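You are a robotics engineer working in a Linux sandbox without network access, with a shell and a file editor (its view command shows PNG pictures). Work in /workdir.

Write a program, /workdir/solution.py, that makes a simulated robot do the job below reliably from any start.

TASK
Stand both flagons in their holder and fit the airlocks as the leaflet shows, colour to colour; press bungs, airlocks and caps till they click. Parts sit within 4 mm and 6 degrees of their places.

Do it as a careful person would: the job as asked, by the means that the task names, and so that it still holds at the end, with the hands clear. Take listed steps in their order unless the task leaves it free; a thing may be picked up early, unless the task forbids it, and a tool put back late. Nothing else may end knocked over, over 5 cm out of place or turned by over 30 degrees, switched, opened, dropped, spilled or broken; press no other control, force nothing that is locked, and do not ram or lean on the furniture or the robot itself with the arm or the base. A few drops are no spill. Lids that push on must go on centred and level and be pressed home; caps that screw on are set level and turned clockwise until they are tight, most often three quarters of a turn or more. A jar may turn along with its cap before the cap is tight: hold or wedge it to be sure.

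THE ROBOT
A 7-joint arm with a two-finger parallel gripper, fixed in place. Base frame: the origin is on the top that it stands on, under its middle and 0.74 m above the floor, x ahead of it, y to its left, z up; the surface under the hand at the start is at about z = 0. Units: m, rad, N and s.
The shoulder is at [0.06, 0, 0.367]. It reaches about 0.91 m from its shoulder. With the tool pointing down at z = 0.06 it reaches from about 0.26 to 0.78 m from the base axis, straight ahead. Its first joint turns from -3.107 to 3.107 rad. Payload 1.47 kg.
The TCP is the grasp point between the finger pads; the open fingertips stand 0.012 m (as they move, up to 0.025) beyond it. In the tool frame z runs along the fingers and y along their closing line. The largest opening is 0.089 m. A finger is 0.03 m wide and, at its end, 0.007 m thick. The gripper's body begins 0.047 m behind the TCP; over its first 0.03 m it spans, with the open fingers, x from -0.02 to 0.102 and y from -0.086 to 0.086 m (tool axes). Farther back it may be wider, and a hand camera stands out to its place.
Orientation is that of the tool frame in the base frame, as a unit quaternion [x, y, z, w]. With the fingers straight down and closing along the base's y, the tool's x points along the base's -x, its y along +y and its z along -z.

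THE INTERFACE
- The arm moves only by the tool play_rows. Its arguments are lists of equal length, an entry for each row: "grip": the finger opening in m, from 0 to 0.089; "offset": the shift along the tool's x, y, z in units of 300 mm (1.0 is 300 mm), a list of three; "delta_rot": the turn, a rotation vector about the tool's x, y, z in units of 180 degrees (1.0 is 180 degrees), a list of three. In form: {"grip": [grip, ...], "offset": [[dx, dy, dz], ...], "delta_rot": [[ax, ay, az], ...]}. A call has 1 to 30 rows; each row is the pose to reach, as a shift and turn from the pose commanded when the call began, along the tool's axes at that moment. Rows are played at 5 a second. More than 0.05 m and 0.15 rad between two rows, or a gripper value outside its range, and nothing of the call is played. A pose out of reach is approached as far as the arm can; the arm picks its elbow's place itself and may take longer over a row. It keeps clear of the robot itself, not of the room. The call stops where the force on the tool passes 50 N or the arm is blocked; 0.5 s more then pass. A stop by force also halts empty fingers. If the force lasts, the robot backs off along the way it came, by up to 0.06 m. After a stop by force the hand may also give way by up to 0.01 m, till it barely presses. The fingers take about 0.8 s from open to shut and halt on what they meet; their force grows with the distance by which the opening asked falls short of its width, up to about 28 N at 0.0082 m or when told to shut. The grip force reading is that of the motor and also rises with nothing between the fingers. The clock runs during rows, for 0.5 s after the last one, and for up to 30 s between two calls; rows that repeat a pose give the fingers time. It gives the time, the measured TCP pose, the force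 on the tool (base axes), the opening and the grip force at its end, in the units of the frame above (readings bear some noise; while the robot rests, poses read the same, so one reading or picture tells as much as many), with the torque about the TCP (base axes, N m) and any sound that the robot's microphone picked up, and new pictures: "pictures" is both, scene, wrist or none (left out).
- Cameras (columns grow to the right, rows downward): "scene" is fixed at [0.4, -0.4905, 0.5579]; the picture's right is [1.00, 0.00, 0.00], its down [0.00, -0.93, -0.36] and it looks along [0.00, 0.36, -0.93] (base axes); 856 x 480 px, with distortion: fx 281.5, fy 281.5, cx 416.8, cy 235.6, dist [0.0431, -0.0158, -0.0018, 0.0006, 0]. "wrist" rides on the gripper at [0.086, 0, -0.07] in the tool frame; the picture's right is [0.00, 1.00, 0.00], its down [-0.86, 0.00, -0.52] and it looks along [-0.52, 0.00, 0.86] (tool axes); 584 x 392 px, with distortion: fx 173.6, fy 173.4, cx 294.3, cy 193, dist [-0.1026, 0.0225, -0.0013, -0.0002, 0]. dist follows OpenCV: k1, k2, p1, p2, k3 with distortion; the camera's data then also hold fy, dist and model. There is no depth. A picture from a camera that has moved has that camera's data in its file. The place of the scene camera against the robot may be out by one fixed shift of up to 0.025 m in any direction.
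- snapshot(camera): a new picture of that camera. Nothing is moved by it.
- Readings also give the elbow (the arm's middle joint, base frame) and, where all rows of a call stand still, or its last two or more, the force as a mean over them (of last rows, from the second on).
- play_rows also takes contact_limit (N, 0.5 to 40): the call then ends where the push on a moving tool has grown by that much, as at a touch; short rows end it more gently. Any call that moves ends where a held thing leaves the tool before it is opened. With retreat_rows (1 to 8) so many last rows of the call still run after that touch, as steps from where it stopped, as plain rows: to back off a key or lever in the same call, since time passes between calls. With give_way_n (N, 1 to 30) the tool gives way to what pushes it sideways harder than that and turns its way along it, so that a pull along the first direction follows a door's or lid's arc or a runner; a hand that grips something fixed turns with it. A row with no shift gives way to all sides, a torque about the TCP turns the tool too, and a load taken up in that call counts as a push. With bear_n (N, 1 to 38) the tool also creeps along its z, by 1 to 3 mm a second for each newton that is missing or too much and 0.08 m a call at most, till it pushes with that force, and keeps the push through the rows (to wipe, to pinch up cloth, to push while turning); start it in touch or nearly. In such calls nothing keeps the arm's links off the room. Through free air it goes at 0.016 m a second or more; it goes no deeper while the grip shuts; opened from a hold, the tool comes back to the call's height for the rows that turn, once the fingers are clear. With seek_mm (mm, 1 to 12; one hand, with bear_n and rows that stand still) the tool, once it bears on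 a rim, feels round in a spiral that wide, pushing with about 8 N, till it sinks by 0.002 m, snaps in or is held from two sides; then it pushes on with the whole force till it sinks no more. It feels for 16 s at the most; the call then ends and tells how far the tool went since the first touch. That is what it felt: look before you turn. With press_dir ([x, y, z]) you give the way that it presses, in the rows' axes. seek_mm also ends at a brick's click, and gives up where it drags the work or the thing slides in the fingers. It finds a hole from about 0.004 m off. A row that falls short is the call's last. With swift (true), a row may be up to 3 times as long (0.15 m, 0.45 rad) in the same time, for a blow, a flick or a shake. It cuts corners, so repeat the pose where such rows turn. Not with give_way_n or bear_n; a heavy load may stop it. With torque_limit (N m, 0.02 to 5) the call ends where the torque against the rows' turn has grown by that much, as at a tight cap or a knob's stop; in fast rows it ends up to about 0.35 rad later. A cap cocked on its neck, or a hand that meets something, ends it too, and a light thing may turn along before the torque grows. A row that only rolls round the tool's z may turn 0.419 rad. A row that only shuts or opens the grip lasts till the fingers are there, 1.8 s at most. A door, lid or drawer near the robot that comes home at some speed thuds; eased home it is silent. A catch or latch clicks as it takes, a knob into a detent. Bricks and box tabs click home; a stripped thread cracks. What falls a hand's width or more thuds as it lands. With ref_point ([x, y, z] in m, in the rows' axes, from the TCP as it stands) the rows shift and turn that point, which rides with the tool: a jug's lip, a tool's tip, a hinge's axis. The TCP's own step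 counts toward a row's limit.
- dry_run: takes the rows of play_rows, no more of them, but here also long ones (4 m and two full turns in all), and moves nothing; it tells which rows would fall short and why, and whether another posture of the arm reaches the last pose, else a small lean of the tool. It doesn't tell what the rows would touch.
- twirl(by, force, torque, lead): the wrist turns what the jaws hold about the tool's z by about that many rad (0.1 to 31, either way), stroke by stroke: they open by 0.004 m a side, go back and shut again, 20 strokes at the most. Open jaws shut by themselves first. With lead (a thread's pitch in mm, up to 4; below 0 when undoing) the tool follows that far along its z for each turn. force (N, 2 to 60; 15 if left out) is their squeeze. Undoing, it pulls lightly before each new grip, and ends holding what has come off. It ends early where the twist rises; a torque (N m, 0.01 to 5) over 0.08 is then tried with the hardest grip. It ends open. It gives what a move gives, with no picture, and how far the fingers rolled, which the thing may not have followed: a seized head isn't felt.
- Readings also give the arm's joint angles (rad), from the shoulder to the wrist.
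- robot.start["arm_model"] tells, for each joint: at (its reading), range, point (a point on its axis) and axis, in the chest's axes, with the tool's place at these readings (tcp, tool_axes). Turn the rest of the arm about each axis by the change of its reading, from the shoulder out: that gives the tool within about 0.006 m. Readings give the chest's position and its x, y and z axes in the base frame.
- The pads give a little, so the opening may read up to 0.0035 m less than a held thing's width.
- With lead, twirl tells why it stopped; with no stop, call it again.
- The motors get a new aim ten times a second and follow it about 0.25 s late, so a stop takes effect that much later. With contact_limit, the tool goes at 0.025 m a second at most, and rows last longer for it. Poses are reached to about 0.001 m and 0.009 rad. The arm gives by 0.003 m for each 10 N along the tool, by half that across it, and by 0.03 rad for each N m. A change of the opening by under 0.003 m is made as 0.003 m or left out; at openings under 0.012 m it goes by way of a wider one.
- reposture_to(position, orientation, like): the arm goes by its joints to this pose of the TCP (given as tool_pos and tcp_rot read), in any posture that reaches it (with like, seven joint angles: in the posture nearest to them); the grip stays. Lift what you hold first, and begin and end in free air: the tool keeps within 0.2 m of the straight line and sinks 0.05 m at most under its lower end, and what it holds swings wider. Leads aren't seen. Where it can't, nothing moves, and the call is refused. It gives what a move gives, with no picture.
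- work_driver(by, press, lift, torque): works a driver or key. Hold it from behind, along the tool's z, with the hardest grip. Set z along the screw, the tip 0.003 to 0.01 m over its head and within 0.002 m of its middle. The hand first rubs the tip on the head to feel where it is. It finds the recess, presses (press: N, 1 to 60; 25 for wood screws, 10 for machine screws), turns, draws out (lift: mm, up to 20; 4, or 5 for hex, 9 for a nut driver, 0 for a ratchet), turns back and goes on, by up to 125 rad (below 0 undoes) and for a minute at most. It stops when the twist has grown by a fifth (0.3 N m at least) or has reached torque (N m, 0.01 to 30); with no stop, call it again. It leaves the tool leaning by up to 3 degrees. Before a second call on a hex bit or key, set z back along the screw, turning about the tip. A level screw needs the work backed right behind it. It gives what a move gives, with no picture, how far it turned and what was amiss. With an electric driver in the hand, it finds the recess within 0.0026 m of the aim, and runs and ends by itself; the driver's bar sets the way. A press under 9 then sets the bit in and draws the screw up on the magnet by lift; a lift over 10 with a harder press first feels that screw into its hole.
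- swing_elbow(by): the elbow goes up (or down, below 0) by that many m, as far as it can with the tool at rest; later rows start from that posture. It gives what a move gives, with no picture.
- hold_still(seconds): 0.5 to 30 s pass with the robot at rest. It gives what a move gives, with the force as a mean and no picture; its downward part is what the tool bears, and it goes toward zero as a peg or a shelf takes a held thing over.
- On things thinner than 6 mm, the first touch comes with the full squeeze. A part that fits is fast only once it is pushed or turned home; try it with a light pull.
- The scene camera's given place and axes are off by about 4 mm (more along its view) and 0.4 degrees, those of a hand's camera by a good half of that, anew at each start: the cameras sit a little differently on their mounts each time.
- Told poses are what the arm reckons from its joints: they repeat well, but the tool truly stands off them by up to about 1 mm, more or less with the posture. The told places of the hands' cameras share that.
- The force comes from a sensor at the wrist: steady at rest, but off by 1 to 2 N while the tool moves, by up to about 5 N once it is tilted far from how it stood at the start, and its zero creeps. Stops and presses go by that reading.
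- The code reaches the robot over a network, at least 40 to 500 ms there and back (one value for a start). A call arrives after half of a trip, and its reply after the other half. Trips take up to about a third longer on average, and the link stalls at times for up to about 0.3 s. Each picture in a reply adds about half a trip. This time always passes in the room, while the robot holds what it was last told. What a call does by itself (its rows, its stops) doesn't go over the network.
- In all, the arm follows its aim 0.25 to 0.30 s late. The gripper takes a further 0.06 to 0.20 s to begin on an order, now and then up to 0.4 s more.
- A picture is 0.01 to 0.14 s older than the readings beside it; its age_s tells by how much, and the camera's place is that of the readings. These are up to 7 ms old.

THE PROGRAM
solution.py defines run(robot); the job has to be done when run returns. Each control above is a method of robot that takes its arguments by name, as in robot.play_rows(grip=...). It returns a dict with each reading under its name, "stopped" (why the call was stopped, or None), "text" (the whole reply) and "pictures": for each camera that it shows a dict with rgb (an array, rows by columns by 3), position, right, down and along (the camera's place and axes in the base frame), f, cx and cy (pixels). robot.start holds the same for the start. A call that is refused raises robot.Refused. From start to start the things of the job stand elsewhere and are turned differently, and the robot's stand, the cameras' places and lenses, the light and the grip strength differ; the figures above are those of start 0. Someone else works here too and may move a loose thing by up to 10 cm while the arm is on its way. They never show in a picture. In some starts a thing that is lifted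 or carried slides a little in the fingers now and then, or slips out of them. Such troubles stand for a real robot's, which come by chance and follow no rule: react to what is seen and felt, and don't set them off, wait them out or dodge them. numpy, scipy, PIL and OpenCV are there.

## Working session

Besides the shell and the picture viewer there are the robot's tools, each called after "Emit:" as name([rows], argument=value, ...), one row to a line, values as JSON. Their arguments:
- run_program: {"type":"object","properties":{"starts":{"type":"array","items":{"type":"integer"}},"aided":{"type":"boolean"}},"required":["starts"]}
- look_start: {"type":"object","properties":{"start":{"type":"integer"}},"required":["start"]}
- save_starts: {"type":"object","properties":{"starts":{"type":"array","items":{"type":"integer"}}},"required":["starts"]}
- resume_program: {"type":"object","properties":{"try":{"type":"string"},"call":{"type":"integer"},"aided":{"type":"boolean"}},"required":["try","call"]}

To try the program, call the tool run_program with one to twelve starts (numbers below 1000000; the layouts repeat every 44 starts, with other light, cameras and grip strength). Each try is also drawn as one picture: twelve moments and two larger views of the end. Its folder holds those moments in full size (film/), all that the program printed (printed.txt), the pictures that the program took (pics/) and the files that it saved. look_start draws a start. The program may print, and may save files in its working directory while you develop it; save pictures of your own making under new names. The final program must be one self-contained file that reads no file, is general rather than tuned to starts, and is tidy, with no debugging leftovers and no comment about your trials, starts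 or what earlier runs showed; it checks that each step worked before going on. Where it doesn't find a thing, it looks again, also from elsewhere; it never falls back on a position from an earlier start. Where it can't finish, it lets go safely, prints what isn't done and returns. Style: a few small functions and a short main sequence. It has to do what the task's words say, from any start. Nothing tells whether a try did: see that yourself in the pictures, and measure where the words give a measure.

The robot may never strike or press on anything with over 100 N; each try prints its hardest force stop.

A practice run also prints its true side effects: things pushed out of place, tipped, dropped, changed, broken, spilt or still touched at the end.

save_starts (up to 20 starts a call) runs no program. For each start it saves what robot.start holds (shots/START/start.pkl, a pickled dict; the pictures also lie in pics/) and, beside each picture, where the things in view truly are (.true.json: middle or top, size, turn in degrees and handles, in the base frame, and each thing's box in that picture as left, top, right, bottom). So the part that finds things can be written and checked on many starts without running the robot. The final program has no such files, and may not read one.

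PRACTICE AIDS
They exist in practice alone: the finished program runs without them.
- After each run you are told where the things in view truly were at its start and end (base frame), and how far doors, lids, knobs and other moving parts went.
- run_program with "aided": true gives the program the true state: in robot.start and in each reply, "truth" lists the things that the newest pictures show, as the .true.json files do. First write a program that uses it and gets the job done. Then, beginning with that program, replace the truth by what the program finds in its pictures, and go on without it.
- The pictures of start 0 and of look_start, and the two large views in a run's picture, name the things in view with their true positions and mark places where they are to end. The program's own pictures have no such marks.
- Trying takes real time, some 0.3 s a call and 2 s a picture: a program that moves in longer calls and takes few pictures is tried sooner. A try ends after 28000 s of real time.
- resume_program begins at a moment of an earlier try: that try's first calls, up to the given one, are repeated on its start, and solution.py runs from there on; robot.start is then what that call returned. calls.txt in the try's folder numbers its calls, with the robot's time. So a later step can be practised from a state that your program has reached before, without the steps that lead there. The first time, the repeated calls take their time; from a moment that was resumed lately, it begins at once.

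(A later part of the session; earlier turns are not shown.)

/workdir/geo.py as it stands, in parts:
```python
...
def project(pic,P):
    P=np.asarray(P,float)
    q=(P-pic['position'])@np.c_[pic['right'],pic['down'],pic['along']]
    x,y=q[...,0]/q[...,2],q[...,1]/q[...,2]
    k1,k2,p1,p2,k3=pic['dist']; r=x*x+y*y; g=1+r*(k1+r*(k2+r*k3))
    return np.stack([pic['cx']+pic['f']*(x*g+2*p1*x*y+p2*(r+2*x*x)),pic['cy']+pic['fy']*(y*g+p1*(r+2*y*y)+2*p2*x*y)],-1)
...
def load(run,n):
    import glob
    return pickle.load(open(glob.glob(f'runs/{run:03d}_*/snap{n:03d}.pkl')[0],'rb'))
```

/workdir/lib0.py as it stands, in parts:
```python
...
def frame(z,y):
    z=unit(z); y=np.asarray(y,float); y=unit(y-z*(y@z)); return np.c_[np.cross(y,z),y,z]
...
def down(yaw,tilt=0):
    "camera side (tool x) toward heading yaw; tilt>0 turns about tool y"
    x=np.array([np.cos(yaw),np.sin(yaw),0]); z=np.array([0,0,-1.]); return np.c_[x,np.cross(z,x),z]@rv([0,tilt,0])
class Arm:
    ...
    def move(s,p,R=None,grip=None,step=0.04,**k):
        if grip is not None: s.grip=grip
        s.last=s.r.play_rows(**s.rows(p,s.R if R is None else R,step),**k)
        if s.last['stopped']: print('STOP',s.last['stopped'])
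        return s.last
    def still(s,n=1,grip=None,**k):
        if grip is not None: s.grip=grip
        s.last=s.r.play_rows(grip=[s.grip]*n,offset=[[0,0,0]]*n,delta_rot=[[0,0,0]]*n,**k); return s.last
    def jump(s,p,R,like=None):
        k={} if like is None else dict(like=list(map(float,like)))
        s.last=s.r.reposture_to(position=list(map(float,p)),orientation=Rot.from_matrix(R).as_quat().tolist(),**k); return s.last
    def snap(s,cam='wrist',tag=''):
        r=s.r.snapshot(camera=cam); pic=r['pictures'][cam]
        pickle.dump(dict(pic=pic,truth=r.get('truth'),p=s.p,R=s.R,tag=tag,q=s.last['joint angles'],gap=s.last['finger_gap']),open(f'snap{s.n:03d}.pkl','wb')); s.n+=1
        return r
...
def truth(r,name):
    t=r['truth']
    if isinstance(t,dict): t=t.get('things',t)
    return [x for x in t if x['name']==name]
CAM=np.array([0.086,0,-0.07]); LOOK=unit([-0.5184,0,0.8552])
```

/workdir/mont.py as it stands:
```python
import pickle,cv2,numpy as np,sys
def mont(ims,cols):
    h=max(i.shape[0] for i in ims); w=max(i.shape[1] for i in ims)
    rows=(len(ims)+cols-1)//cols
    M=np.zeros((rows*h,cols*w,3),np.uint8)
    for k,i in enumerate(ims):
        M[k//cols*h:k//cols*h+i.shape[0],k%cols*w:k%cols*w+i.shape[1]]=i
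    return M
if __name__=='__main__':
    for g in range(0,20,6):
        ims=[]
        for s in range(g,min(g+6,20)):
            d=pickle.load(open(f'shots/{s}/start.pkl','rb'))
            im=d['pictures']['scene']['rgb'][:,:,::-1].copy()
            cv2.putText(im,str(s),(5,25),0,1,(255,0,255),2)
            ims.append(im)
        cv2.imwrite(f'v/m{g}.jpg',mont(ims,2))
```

View /workdir/v/a.jpg

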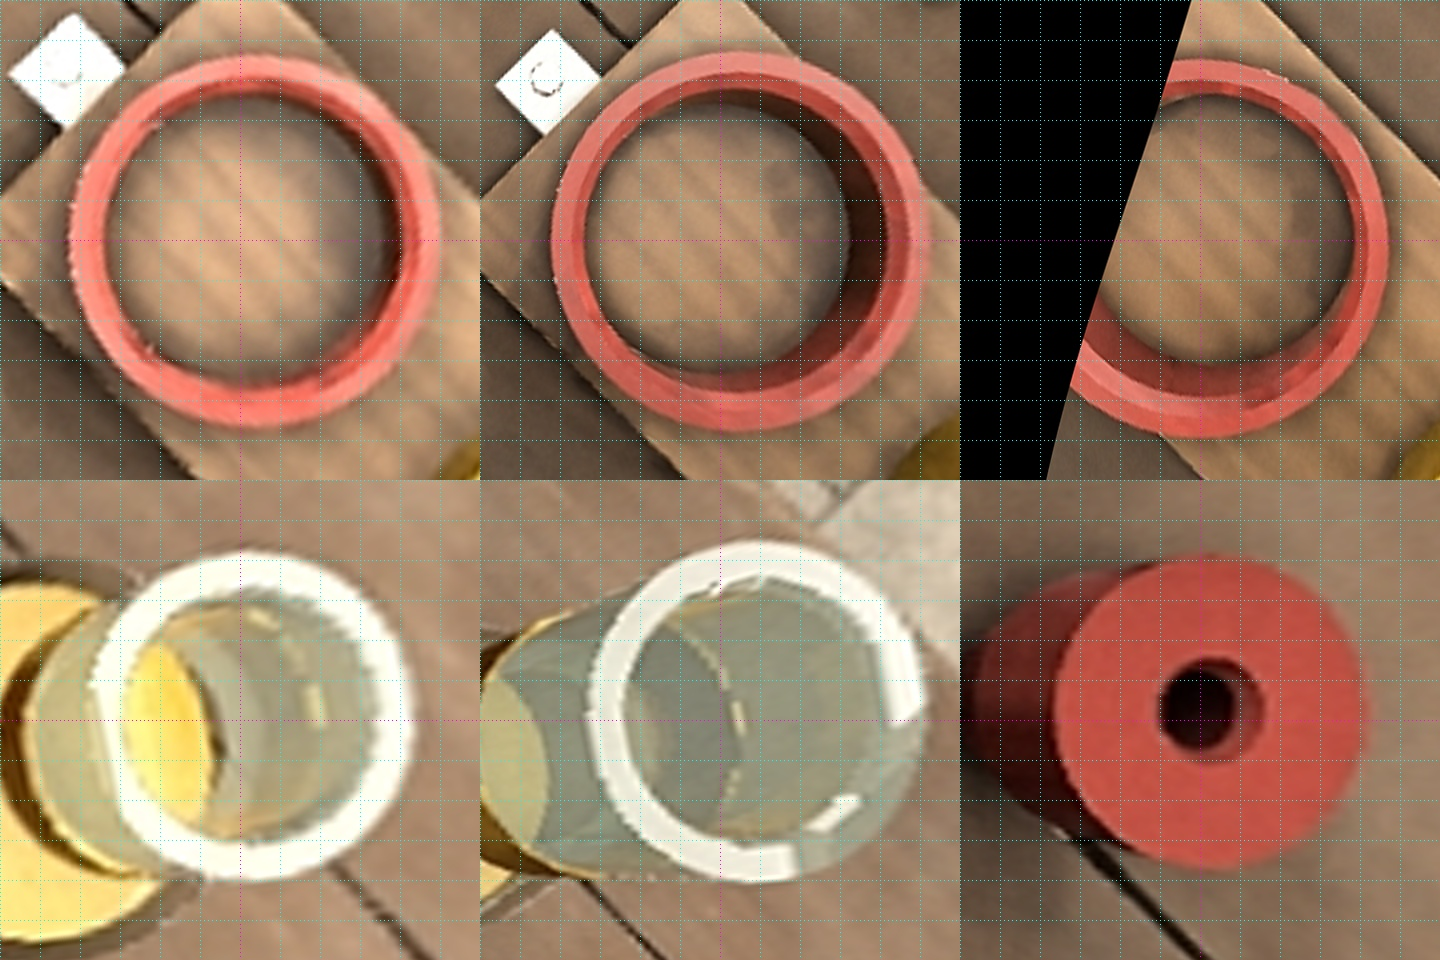

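```bash
cd /workdir; cat >> lib0.py <<'E'
def aim(target,az,el,dist):
    "tool pose that puts the camera at dist from target; az heading of tool x; el = angle of the view ray from vertical"
    R=down(az,np.radians(31.2-el)); c=np.asarray(target)-dist*(R@LOOK)
    return c-R@CAM,R
E
cat > exp.py <<'E'
def run(robot):
    a=Arm(robot); S=robot.start
    H=np.array([0.43,-0.21,0.03])
    a.move([0.45,-0.2,0.25],down(2.7))
    for az in (2.7,1.7,0.7,-0.3,-1.3):
        for el,d in ((5,0.2),(40,0.2)):
            a.move(*aim(H,az,el,d)); a.snap(tag='holder')
    a.move([0.45,-0.2,0.25],down(0.7))
    for name in ('flower brew flagon','root brew flagon'):
        c=np.array(truth(S,name)[0]['centre']); c[2]=0.12
        for az in (0.7,1.7,2.7):
            a.move(c+[0,0,.15],down(az))
            for el,d in ((5,0.15),(40,0.15)):
                a.move(*aim(c,az,el,d)); a.snap(tag=name)
    for name in ('yellow airlock','red bung'):
        c=np.array(truth(S,name)[0]['centre'])
        for az in (2.7,1.7,0.7,-0.3):
            a.move(c+[0,0,.15],down(az))
            for el,d in ((5,0.12),(45,0.13)):
                p,R=aim(c,az,el,d); p[2]=max(p[2],0.05)
                if name=='yellow airlock' and el==5: p=c+[0,0,0.06]; R=down(az)
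                a.move(p,R); a.snap(tag=name)
    a.move([0.45,-0.1,0.3],down(2.7))
    a.move([0.5,-0.15,0.45],down(2.7,1.0));a.snap(tag='up'); a.snap('scene')
    a.move([0.5,-0.2,0.5],frame([0.5,-1,0.3],[1,0.5,0]));a.snap(tag='up'); a.snap('scene')
    a.move([0.47,-0.33,0.6],a.R);a.snap(tag='up'); a.snap('scene')
E
cat lib0.py exp.py > solution.py
```

```text
(no output)
```

Emit:
run_program(starts=[1], aided=true)

```text
start 1: the program ran to its end; ended at 121 s after 102 calls; force stops 0; side effects: pressed on wallx- with the arm or base; picture: runs/006_start1/film.png
truly, at the start (base frame, m): flower brew flagon middle [0.326, 0.065, 0.068], turned -130.0 degrees; airlock bell middle [0.65, -0.234, 0.016], turned -179.0 degrees; root brew flagon middle [0.563, -0.448, 0.068], turned 35.0 degrees; airlock bell middle [0.467, -0.086, 0.016], turned 64.0 degrees; yellow bung middle [0.62, -0.165, 0.014], turned -82.0 degrees; yellow airlock middle [0.515, -0.363, 0.017], turned -179.0 degrees; yellow airlock cap middle [0.508, -0.157, 0.006], turned 74.0 degrees; red bung middle [0.543, -0.044, 0.014], turned -126.0 degrees; red airlock middle [0.419, -0.458, 0.017], turned 25.0 degrees; red airlock cap middle [0.262, -0.244, 0.006], turned -139.0 degrees
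truly, at the end (base frame, m): flower brew flagon middle [0.326, 0.065, 0.068], turned -130.0 degrees; airlock bell middle [0.65, -0.234, 0.016], turned -179.0 degrees; root brew flagon middle [0.563, -0.448, 0.068], turned 35.0 degrees; airlock bell middle [0.467, -0.086, 0.016], turned 64.0 degrees; yellow bung middle [0.62, -0.165, 0.014], turned -82.0 degrees; yellow airlock middle [0.515, -0.363, 0.017], turned -179.0 degrees; yellow airlock cap middle [0.508, -0.157, 0.006], turned 74.0 degrees; red bung middle [0.543, -0.044, 0.014], turned -126.0 degrees; red airlock middle [0.419, -0.458, 0.017], turned 25.0 degrees; red airlock cap middle [0.262, -0.244, 0.006], turned -139.0 degrees
STOP stopped in row 4: the arm was blocked (forearm on something outside); the commanded pose is now the measured one
```

```bash
cd /workdir; python3 - <<'E'
from geo import *
from mont import mont
import glob
np.set_printoptions(precision=2,suppress=True,linewidth=200)
ims=[]
for n in range(44):
    d=load(6,n)
    if n%2==0 or n>36: print(n,d['tag'],d['p'],np.array(d['q']))
    if n>=38: ims.append(d['pic']['rgb'][:,:,::-1])
cv2.imwrite('v/a.jpg',cv2.resize(mont(ims,2),None,fx=.85,fy=.85))
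E
cat runs/006_start1/calls.txt | tail -12
```

```text
0 holder [ 0.46 -0.22  0.13] [ 1.74 -1.07 -1.96  1.75 -0.86  1.54 -2.62]
2 holder [ 0.43 -0.24  0.13] [ 1.38 -1.06 -1.93  1.97 -0.69  1.19 -1.9 ]
4 holder [ 0.41 -0.23  0.13] [ 1.03 -0.87 -1.92  2.45 -0.76  0.53 -1.01]
6 holder [ 0.4  -0.2   0.13] [ 2.27 -0.2  -3.03  2.8  -0.6  -0.33  0.15]
8 holder [ 0.42 -0.18  0.13] [ 2.16 -0.18 -2.58  2.57 -1.37  0.46  2.14]
10 flower brew flagon [0.32 0.04 0.2 ] [ 0.81 -1.28 -1.2   3.07 -1.2   0.98  0.07]
12 flower brew flagon [0.33 0.03 0.17] [ 1.1  -1.52 -1.54  2.76 -1.13  1.29 -1.04]
14 flower brew flagon [0.36 0.05 0.17] [ 1.68 -1.5  -1.51  2.38 -1.02  1.66 -1.76]
16 root brew flagon [ 0.54 -0.47  0.17] [ 1.55 -1.6  -1.5   1.18 -1.22  1.43 -1.14]
18 root brew flagon [ 0.56 -0.46  0.24] [ 2.19 -1.37 -1.63  0.36 -1.32  1.84 -2.27]
20 root brew flagon [ 0.57 -0.45  0.26] [ 1.99 -1.4  -1.39  0.78 -1.57  1.88 -3.06]
22 yellow airlock [ 0.51 -0.36  0.08] [ 1.51 -1.71 -1.56  1.65 -1.71  1.59 -2.69]
24 yellow airlock [ 0.51 -0.36  0.08] [ 1.52 -1.63 -1.63  1.64 -1.64  1.52 -1.68]
26 yellow airlock [ 0.52 -0.36  0.08] [ 1.51 -1.67 -1.59  1.65 -1.67  1.55 -0.69]
28 yellow airlock [ 0.52 -0.36  0.08] [ 1.51 -1.69 -1.58  1.65 -1.69  1.57  0.31]
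30 red bung [ 0.58 -0.06  0.05] [ 2.17 -1.73 -1.59  1.38 -1.37  1.82 -2.25]
32 red bung [ 0.55 -0.08  0.05] [ 1.71 -1.74 -1.71  1.83 -1.32  1.37 -1.36]
34 red bung [ 0.52 -0.07  0.05] [ 1.38 -1.68 -1.9   2.3  -1.82  0.95 -0.14]
36 red bung [ 0.51 -0.03  0.05] [ 1.64 -1.43 -1.92  2.46 -2.23  1.14  1.44]
37 red bung [ 0.53 -0.04  0.06] [ 1.97 -1.47 -1.78  1.86 -1.34  1.48  0.94]
38 up [ 0.49 -0.14  0.42] [ 2.57 -1.14 -1.54  0.32 -0.97  2.76 -2.54]
39  [ 0.49 -0.14  0.42] [ 2.57 -1.14 -1.54  0.32 -0.97  2.76 -2.54]
40 up [ 0.5 -0.2  0.5] [ 1.38 -0.91 -1.22  2.65 -2.62  2.04 -1.22]
41  [ 0.5 -0.2  0.5] [ 1.38 -0.91 -1.22  2.65 -2.62  2.04 -1.22]
42 up [ 0.47 -0.33  0.6 ] [ 0.97 -1.11 -1.04  2.49 -2.73  1.54 -1.48]
43  [ 0.47 -0.33  0.6 ] [ 0.97 -1.11 -1.04  2.49 -2.73  1.54 -1.48]
91 105.5 s play_rows
92 105.5 s snapshot
93 111.0 s play_rows
94 113.0 s play_rows
95 113.0 s snapshot
96 113.1 s snapshot
97 118.0 s play_rows
98 118.1 s snapshot
99 118.2 s snapshot
100 120.6 s play_rows
101 120.7 s snapshot
102 120.8 s snapshot
```

View /workdir/v/a.jpg

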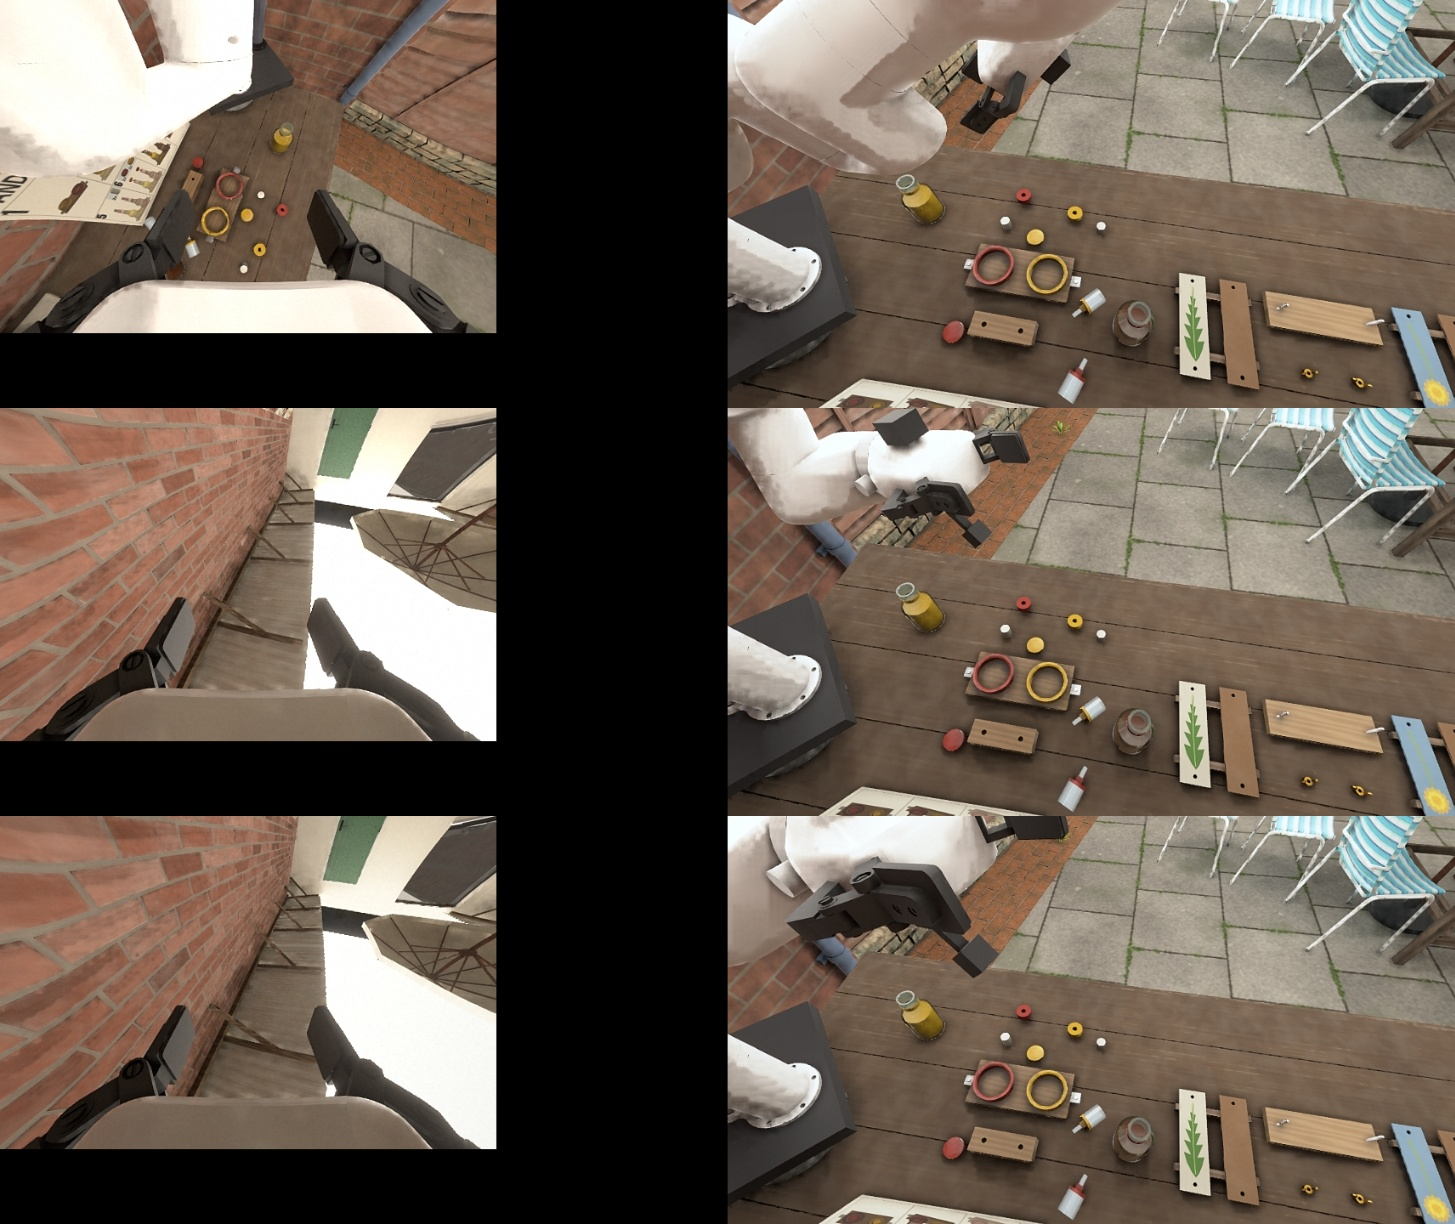

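View /workdir/runs/006_start1/film.png

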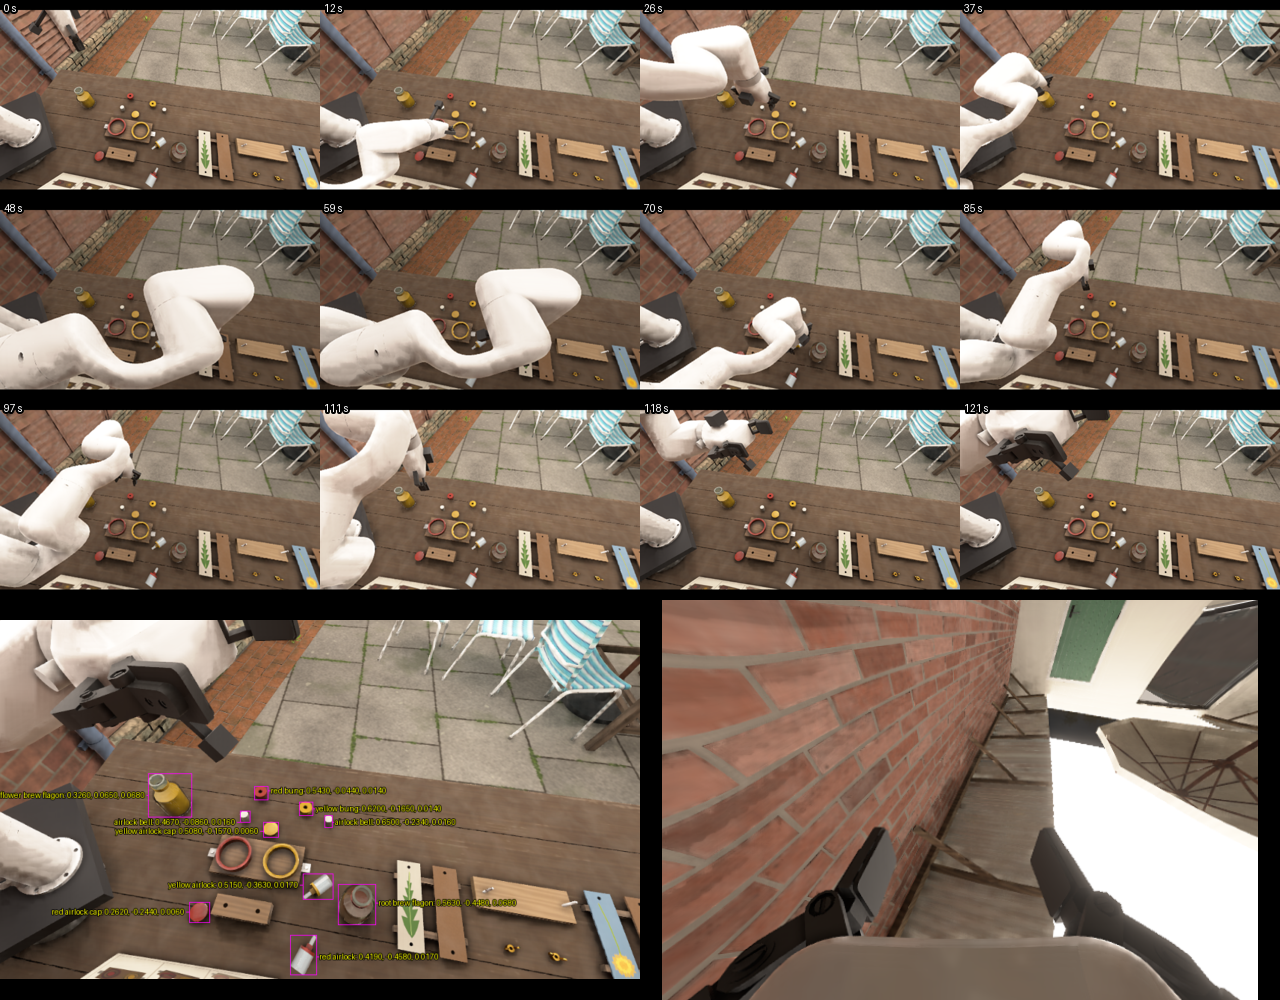

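```bash
cd /workdir
cat > fit.py <<'E'
from geo import *
from scipy.spatial.transform import Rotation as Rot
from scipy.optimize import least_squares
from scipy.ndimage import map_coordinates, gaussian_filter1d
UP=np.array([0,0,1.])
def unit(v):
    v=np.asarray(v,float); return v/np.linalg.norm(v,axis=-1,keepdims=True)
def corrected(pic,x):
    A=np.c_[pic['right'],pic['down'],pic['along']]; B=A@Rot.from_rotvec(x[3:]).as_matrix()
    return dict(pic,position=pic['position']+A@x[:3],right=B[:,0],down=B[:,1],along=B[:,2])
def outline(M,c,a,eye):
    "M: dict(prof=[(r,z)...] outer profile, circ=[(r,z)], bore) in mm -> points, tangents, labels"
    v=eye-c; h=v@a; rho=np.linalg.norm(v-h*a); e1=(v-h*a)/rho; e2=np.cross(a,e1)
    P=[];T=[];L=[]
    for i,(r,z) in enumerate(np.array(M['circ'])*1e-3):
        t=np.linspace(0,2*np.pi,int(12+r*1500),endpoint=False)
        P.append(np.c_[r*np.cos(t),r*np.sin(t),t*0+z]); T.append(np.c_[-np.sin(t),np.cos(t),t*0]); L+=[i]*len(t)
    pr=np.array(M['prof'])*1e-3
    for i,((r0,z0),(r1,z1)) in enumerate(zip(pr,pr[1:])):
        if z1-z0<0.003 or not M.get('limbs',True): continue
        k=(r1-r0)/(z1-z0); cs=(r0+k*(h-z0))/rho
        if abs(cs)>=1: continue
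        z=np.arange(z0+.001,z1,.002); r=r0+k*(z-z0)
        for sn in (np.sqrt(1-cs*cs),-np.sqrt(1-cs*cs)):
            P.append(np.c_[r*cs,r*sn,z]); T.append(np.tile([k*cs,k*sn,1],(len(z),1))); L+=[100+i]*len(z)
    P=np.vstack(P);T=np.vstack(T);L=np.array(L)
    Q=P[:,None]+unit([rho,0,h]-P)[:,None]*np.arange(.001,.1,.001)[:,None]
    rr=np.hypot(Q[...,0],Q[...,1]); z=Q[...,2]
    ins=rr<np.interp(z,pr[:,1],pr[:,0],0,0)-3e-4
    if 'bore' in M:
        b=np.array(M['bore'])*1e-3; ins&=rr>np.interp(z,b[:,1],b[:,0],0,0)+3e-4
    ok=~ins.any(1); B=np.array([e1,e2,a])
    return c+P[ok]@B,T[ok]@B,L[ok]
def edges(pic,P,T,w):
    uv=project(pic,P); t=unit(project(pic,P+1e-4*T)-uv); n=np.c_[-t[:,1],t[:,0]]
    s=np.arange(-w-2,w+2.01,.25); xy=(uv[:,None]+n[:,None]*s[:,None]).astype(np.float32)
    im=pic['rgb'].astype(np.float32)
    pr=sum(cv2.remap(im,xy[...,0]+np.float32(k*t[:,:1]),xy[...,1]+np.float32(k*t[:,1:]),cv2.INTER_CUBIC) for k in(-.7,0,.7))/3
    g=np.linalg.norm(gaussian_filter1d(pr,2.5,axis=1,order=1),axis=2)*4
    pk=(g>=np.roll(g,1,1))&(g>np.roll(g,-1,1))&(abs(s)<=w)
    sc=g*pk*np.exp(-.5*(s/(.6*w))**2); i=np.clip(sc.argmax(1),1,len(s)-2); k=np.arange(len(P))
    a,b,c=g[k,i-1],g[k,i],g[k,i+1]; d=s[i]+.25*np.clip((a-c)/(2*(a-2*b+c)-1e-9),-.5,.5)
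    H,W=im.shape[:2]; ok=(uv>4).all(1)&(uv[:,0]<W-5)&(uv[:,1]<H-5)&(sc.max(1)>0)
    return uv+n*d[:,None],n,ok*b*b/(b*b+12**2),d
def hidden(d,P):
    "hand occlusion"
    uv=project(d['pic'],P)
    return (uv[:,1]>318)|((uv[:,1]>218)&(abs(uv[:,0]-294)>60))|(((P-d['pic']['position'])@d['pic']['along'])<.02)|(unit(P-d['pic']['position'])@d['pic']['along']<.5)
def draw(pic,P,c,half=70,S=400):
    u,v=project(pic,c); k=S/(2*half)
    A=np.array([[k,0,S/2-k*u],[0,k,S/2-k*v]]); im=cv2.warpAffine(pic['rgb'],A,(S,S),flags=cv2.INTER_CUBIC)[:,:,::-1].copy()
    for x,y in project(pic,P): cv2.circle(im,(int((k*(x-u)+S/2)*16),int((k*(y-v)+S/2)*16)),16,(255,255,0),-1,cv2.LINE_AA,4)
    return im
E
cat > ba1.py <<'E'
from fit import *
from mont import mont
np.set_printoptions(precision=4,suppress=True,linewidth=200)
D=[load(6,n) for n in range(10)]
def RING(ro,zt): return dict(prof=[(ro,12),(ro,zt)],circ=[(ro,zt)],limbs=False)
x=np.r_[np.zeros(6),.391,-.167,.475,-.25,46,32]
p=D[0]['pic']; 
for w in (6,4,3,2,2):
    obs=[]
    for d in D:
        pic=corrected(d['pic'],x[:6])
        for j in (0,1):
            c=np.r_[x[6+2*j:8+2*j],0]
            P,T,L=outline(RING(*x[10:]),c,UP,pic['position']); 
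            rad=unit((P-c)*[1,1,0]); k=~hidden(d,P)&(((pic['position']-P)*rad).sum(1)<0)
            q,n,wt,dd=edges(pic,P[k],T[k],w); obs.append((d,j,rad[k],q,n,wt))
    def res(x):
        return np.concatenate([wt*((project(corrected(d['pic'],x[:6]),np.r_[x[6+2*j:8+2*j],x[11]*1e-3]+rad*x[10]*1e-3)-q)*n).sum(1) for d,j,rad,q,n,wt in obs])
    r=least_squares(res,x,loss='cauchy',f_scale=w/5,x_scale='jac'); x=r.x; print(x,np.median(abs(r.fun)),len(r.fun))
print(np.sqrt(np.diag(np.linalg.inv(r.jac.T@r.jac)))*.3)
np.save('cal1.npy',x)
ims=[]
for d,j,rad,q,n,wt in obs[:12]:
    c=np.r_[x[6+2*j:8+2*j],x[11]*1e-3]; ims.append(draw(corrected(d['pic'],x[:6]),c+rad*x[10]*1e-3,c,55,360))
cv2.imwrite('v/a.jpg',mont(ims,4))
E
python3 ba1.py
```

```text
[-0.0001 -0.0019  0.017  -0.0141 -0.0008 -0.0101  0.3956 -0.1714  0.4727 -0.2471 41.9332 30.0843] 0.5238127023919854 1136
[-0.0003 -0.0003  0.0254 -0.0083 -0.0008  0.0009  0.3979 -0.173   0.47   -0.2458 40.4003 29.8828] 0.33339669992100174 1064
[-0.0002  0.0002  0.024  -0.0064 -0.001   0.0009  0.3977 -0.1728  0.4703 -0.246  40.7278 30.0267] 0.2789105773414892 1042
[-0.0003  0.0006  0.0214 -0.0044 -0.0007 -0.001   0.3972 -0.1723  0.4711 -0.2464 41.3193 30.1593] 0.22045685261018175 1053
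[-0.0002  0.0007  0.0229 -0.0039 -0.0008 -0.0012  0.3975 -0.1726  0.4709 -0.2459 40.9742 30.1724] 0.2162261415052074 1054
[0.0003 0.0002 0.0062 0.001  0.0015 0.0026 0.0012 0.0013 0.0014 0.0013 1.437  0.1249]
```

View /workdir/v/a.jpg

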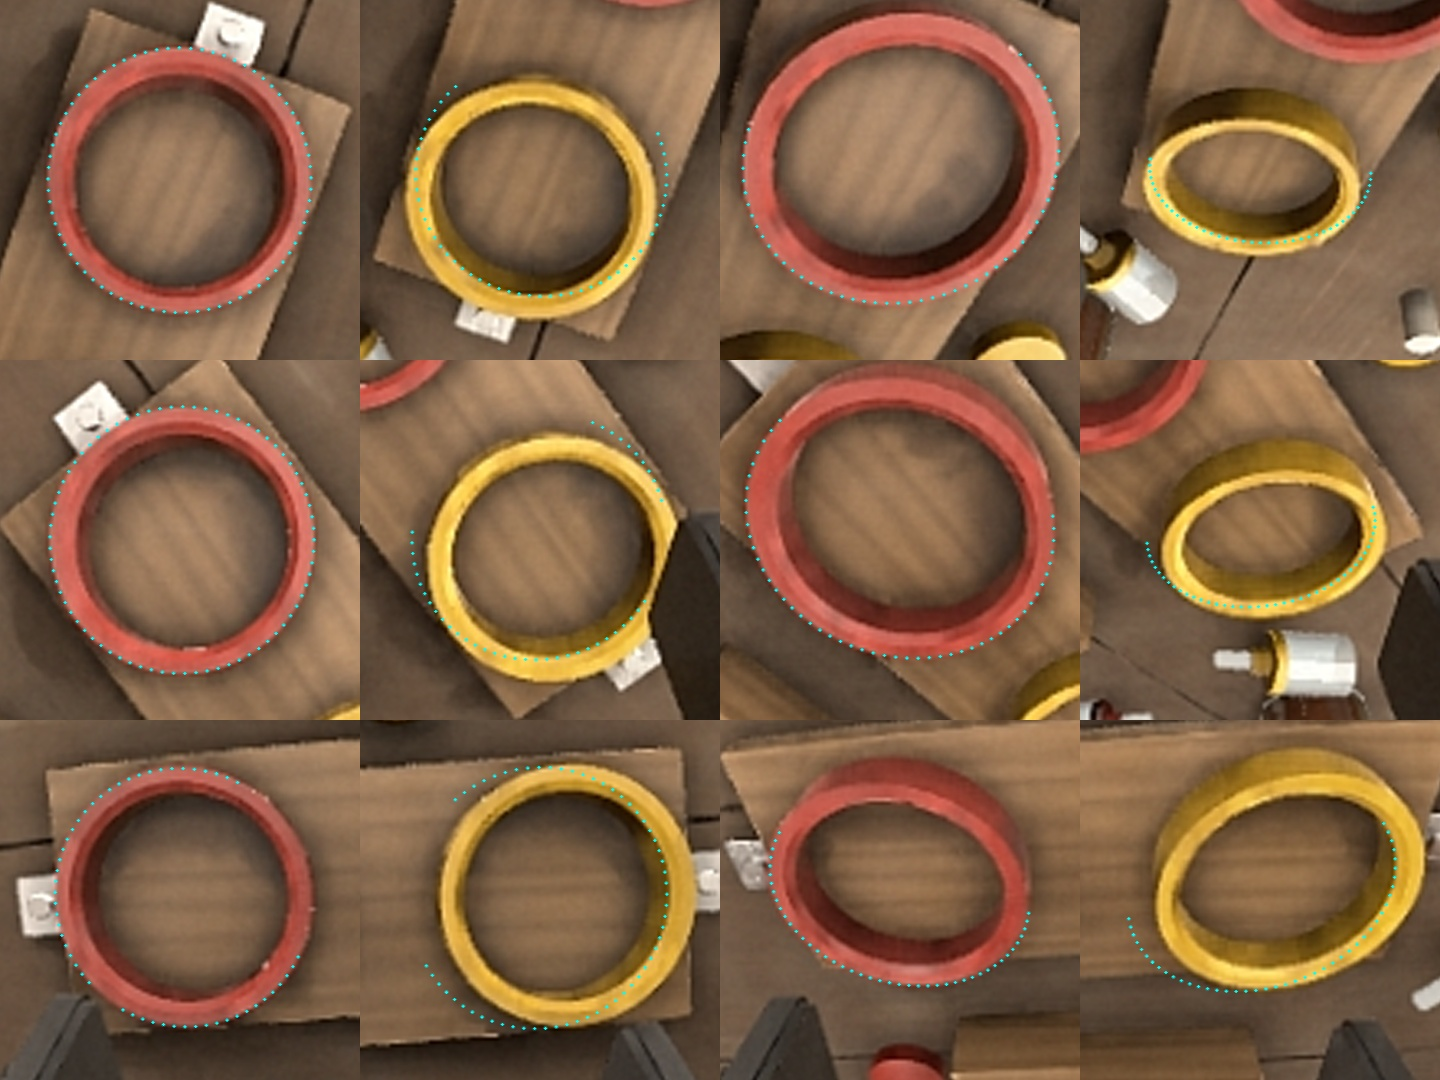

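```bash
cd /workdir; sed -i 's/D=\[load(6,n) for n in range(10)\]/D=[load(6,n) for n in list(range(38))]+[load(5,n) for n in (0,2,6,8,9,10,12)]/; s/.391,-.167,.475,-.25,46,32/.391,-.167,.480,-.255,46,30/; s/<0)$/<0)\n            if k.sum()<10: continue/; s/for w in (6,4,3,2,2)/for w in (4,3,2,2,2)/' ba1.py; python3 ba1.py
```

```text
[-0.0005  0.0006  0.0052 -0.0032  0.0004 -0.0028  0.3939 -0.1688  0.4818 -0.2567 44.9502 29.8798] 0.2739422193303692 2400
[-0.0007  0.0008  0.0058 -0.0032  0.0008 -0.0031  0.3942 -0.1691  0.4819 -0.2568 44.9387 30.0227] 0.16071495833332974 2353
[-0.0007  0.0008  0.0058 -0.0032  0.0009 -0.0031  0.3942 -0.1691  0.4819 -0.2568 44.9414 29.9978] 0.1549851589021899 2354
[-0.0007  0.0008  0.0058 -0.0032  0.0009 -0.0031  0.3942 -0.1691  0.4819 -0.2568 44.941  29.998 ] 0.1538917374242645 2355
[-0.0007  0.0008  0.0058 -0.0032  0.0009 -0.0031  0.3942 -0.1691  0.4819 -0.2568 44.941  29.9978] 0.15373584527792694 2355
[0.     0.0001 0.0001 0.0002 0.0001 0.0001 0.     0.     0.     0.     0.016  0.0608]
```

```bash
cd /workdir; cat > ba2.py <<'E'
from fit import *
from mont import mont
np.set_printoptions(precision=2,suppress=True,linewidth=200)
cal=np.load('cal1.npy')[:6]
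def dimfit(D,model,x0,c,a,free_tilt=False,half=55,ws=(3,2,2,1.5,1.5),fixz=True):
    x=np.r_[np.array(c)*1e3,0,x0].astype(float); a0=unit(a); x00=x.copy()
    pics=[corrected(d['pic'],cal) for d in D]
    ax=lambda x: Rot.from_rotvec([0,0,x[3]/50]).apply(a0)
    for w in ws:
        obs=[]
        for d,pic in zip(D,pics):
            P,T,L=outline(model(*x[4:]),x[:3]*1e-3,ax(x),pic['position']); k=~hidden(d,P); P,T,L=P[k],T[k],L[k]
            if len(P)<5: continue
            q,n,wt,dd=edges(pic,P,T,w)
            Pl=P-x[:3]*1e-3; z=Pl@ax(x); rad=unit(Pl-z[:,None]*ax(x))
            pr=np.array(model(*x[4:])['prof'])*1e-3; i=np.where(L>=100,L-100,0); f=(z-pr[i,1])/np.maximum(pr[i+1,1]-pr[i,1],1e-9)
            obs.append((pic,L,i,f,Rot.from_rotvec([0,0,-x[3]/50]).apply(rad),q,n,wt))
        def pts(x,o):
            pic,L,i,f,rad=o[:5]; M=model(*x[4:]); pr=np.array(M['prof'])*1e-3; ci=np.array(M['circ'])*1e-3
            rz=np.where((L<100)[:,None],ci[np.where(L<100,L,0)],pr[i]+(pr[i+1]-pr[i])*f[:,None])
            return x[:3]*1e-3+rz[:,1:]*ax(x)+rz[:,:1]*Rot.from_rotvec([0,0,x[3]/50]).apply(rad)
        def res(x):
            return np.concatenate([o[7]*((project(o[0],pts(x,o))-o[5])*o[6]).sum(1) for o in obs]+[(x-x00)*.02,[(x[2]-x00[2])*30*fixz]])
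        r=least_squares(res,x,loss='cauchy',f_scale=w/5); x=r.x
    print(x[:4],x[4:],np.median(abs(r.fun)))
    return [draw(o[0],pts(x,o),pts(x,o).mean(0),half,360) for o in obs]
if __name__=='__main__':
    ims=[]
    B=lambda R,zt,rh,zf,r1,r0: dict(prof=[(r0,0),(r1,zf),(R,zf),(R,zt)],circ=[(R,zt),(rh,zt),(R,zf),(r0,0)])
    ims+=dimfit([load(6,n) for n in range(30,38)]+[load(5,1),load(5,3)],B,[18.5,27,6.5,14,15,14],[.543,-.044,0],UP,half=40)[-4:]
    C=lambda R,zt,R0: dict(prof=[(R0,0),(R,zt)],circ=[(R,zt),(R0,0)])
    ims+=dimfit([load(6,n) for n in range(0,10)]+[load(5,n) for n in (0,1,2,3)],C,[20.5,11,20.5],[.508,-.157,0],UP,half=45)[-2:]
    ims+=dimfit([load(6,n) for n in range(30,38)]+[load(5,n) for n in (0,1,2,3)],C,[11,32,11],[.467,-.086,0],UP,half=45)[-2:]
    F=lambda R,zt,ri,rb,zb1,zb0,rl,zl: dict(prof=[(36,0),(36,1)],circ=[(R,zt),(ri,zt),(rb,zb1),(rb,zb0),(rl,zl)],limbs=False)
    for k in (10,16):
        pass
    for n in (11,13,15,17,19,21,16,18):
        d=load(6,n); pic=corrected(d['pic'],cal); c=np.array([.326,.065,.075]) if n<16 else np.array([.563,-.448,.075])
        e=unit(np.cross(UP,pic['position']-c))
        if n in (16,18): ims.append(draw(pic,np.zeros((0,3)),c+[0,0,.05],45,360))
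        else: ims.append(draw(pic,np.zeros((0,3)),c+[0,0,.02],60,360))
    cv2.imwrite('v/a.jpg',mont(ims,4))
E
python3 ba2.py
```

```text
[543.52 -43.42   0.     0.02] [31.65 26.94  6.34 13.82 15.   22.28] 0.019912896440757475
[ 508.81 -155.94   -0.     -0.35] [20.6   9.79 20.48] 0.19523034445186338
[468.43 -84.91   0.    -4.9 ] [10.99 30.19 10.97] 0.15601011857031358
```

View /workdir/v/a.jpg

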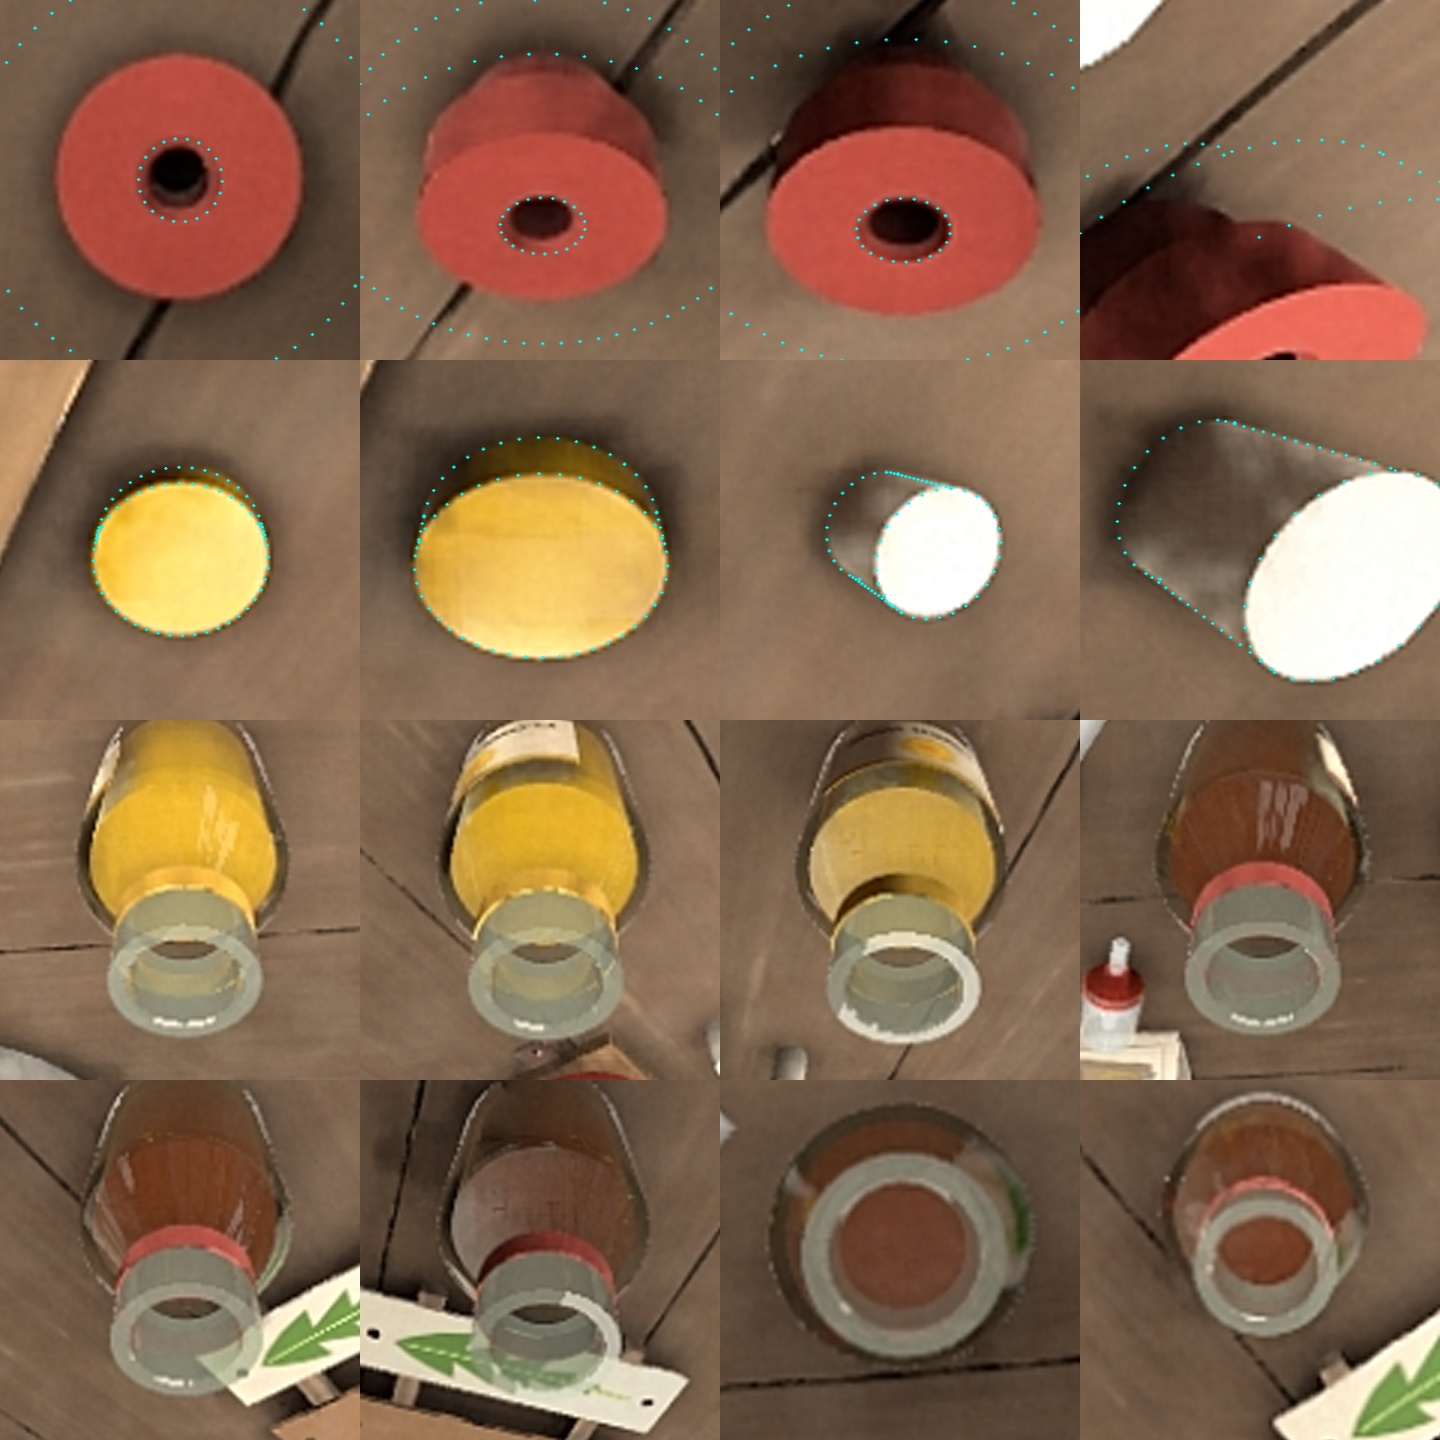

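```bash
cd /workdir
cat >> lib0.py <<'E'
def tip(g): return .012+np.sqrt(.055**2-(.0355-(.089-g)/2)**2)-.042
def home(a,p,R):
    az=np.arctan2(p[1],p[0]-.06); h=np.arctan2(R[1,0],R[0,0])
    j7=(az-h+np.pi)%(2*np.pi)-np.pi
    return a.jump(p,R,[az,0,0,1.8,0,1.3,j7])
def tr(a,name):
    for t in truth(a.last,name): print('   ',name,t['centre'],t['yaw'],t['tilt'],t['foot_top_z'])
def extra(a):
    return ' | '.join(l for l in a.last['text'].split('\n') if not l.startswith(('time_s','tool_pos','tcp_rot','ft_force','torque','finger_gap','grip_force','joint','elbow','chest')))
def show(a,tag):
    l=a.last; print(tag,l['time_s'],l['tool_pos'],'F',l['ft_force'],'T',l['torque'],'g',l['finger_gap'],l['grip_force'],extra(a))
E
cat > exp.py <<'E'
def run(robot):
    a=Arm(robot); S=robot.start
    RING={'root brew flagon':np.array([.3937,-.1696,0]),'flower brew flagon':np.array([.4814,-.2573,0])}
    R=down(2.9)
    home(a,[0.55,0.05,0.2],R); show(a,'home'); print(a.last['joint angles'])
    a.move([0.55,0.03,0.035],R,grip=0.04); a.move([0.55,0.03,0.015],R,contact_limit=3); show(a,'table'); print(tip(.04))
    a.move([0.55,0.03,0.25],R)
    for name in RING:
        c=np.array(truth(S,name)[0]['centre'])*[1,1,0]
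        home(a,c+[0,0,.25],R); show(a,'over');print(a.last['joint angles'])
        a.move(c+[0,0,.135],R,grip=.07); a.still(2); a.still(1,grip=0.0); show(a,'grip')
        a.move(c+[0,0,.2],R); a.still(3); show(a,'lift'); a.snap(tag='held '+name)
        a.move(RING[name]+[0,0,.2],R); a.snap(tag='held '+name)
        a.move(RING[name]+[0,0,.172],R); show(a,'above')
        a.move(RING[name]+[0,0,.13],R,contact_limit=6); show(a,'down')
        a.still(1,grip=.07); a.move(RING[name]+[0,0,.25],R); a.last['truth']=a.snap(tag='placed')['truth']; tr(a,name)
    for name,fl in (('red bung','root brew flagon'),('yellow bung','flower brew flagon')):
        c=np.array(truth(S,name)[0]['centre'])*[1,1,0]
        f=np.array(truth(a.snap(),fl)[0]['centre'])*[1,1,0]
        a.move(c+[0,0,.25],R,grip=.055); a.move(c+[0,0,.016+tip(.037)],R); a.still(2); a.still(1,grip=0.); show(a,'grip')
        a.move(c+[0,0,.22],R); a.snap(tag='held bung'); a.move(f+[0,0,.22],R); a.snap(tag='held bung')
        a.move(f+[0,0,.192],R); show(a,'above')
        for lim in (3,5,5,8,8,8):
            a.move(f+[0,0,.16],R,contact_limit=lim); show(a,f'push{lim}')
            if 'click' in a.last['text']: break
        a.snap(tag='pushed'); a.still(1,grip=.06); a.move(f+[0,0,.25],R); a.last['truth']=a.snap(tag='placed')['truth']; tr(a,name); tr(a,fl)
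E
cat lib0.py exp.py > solution.py
```

```text
(no output)
```

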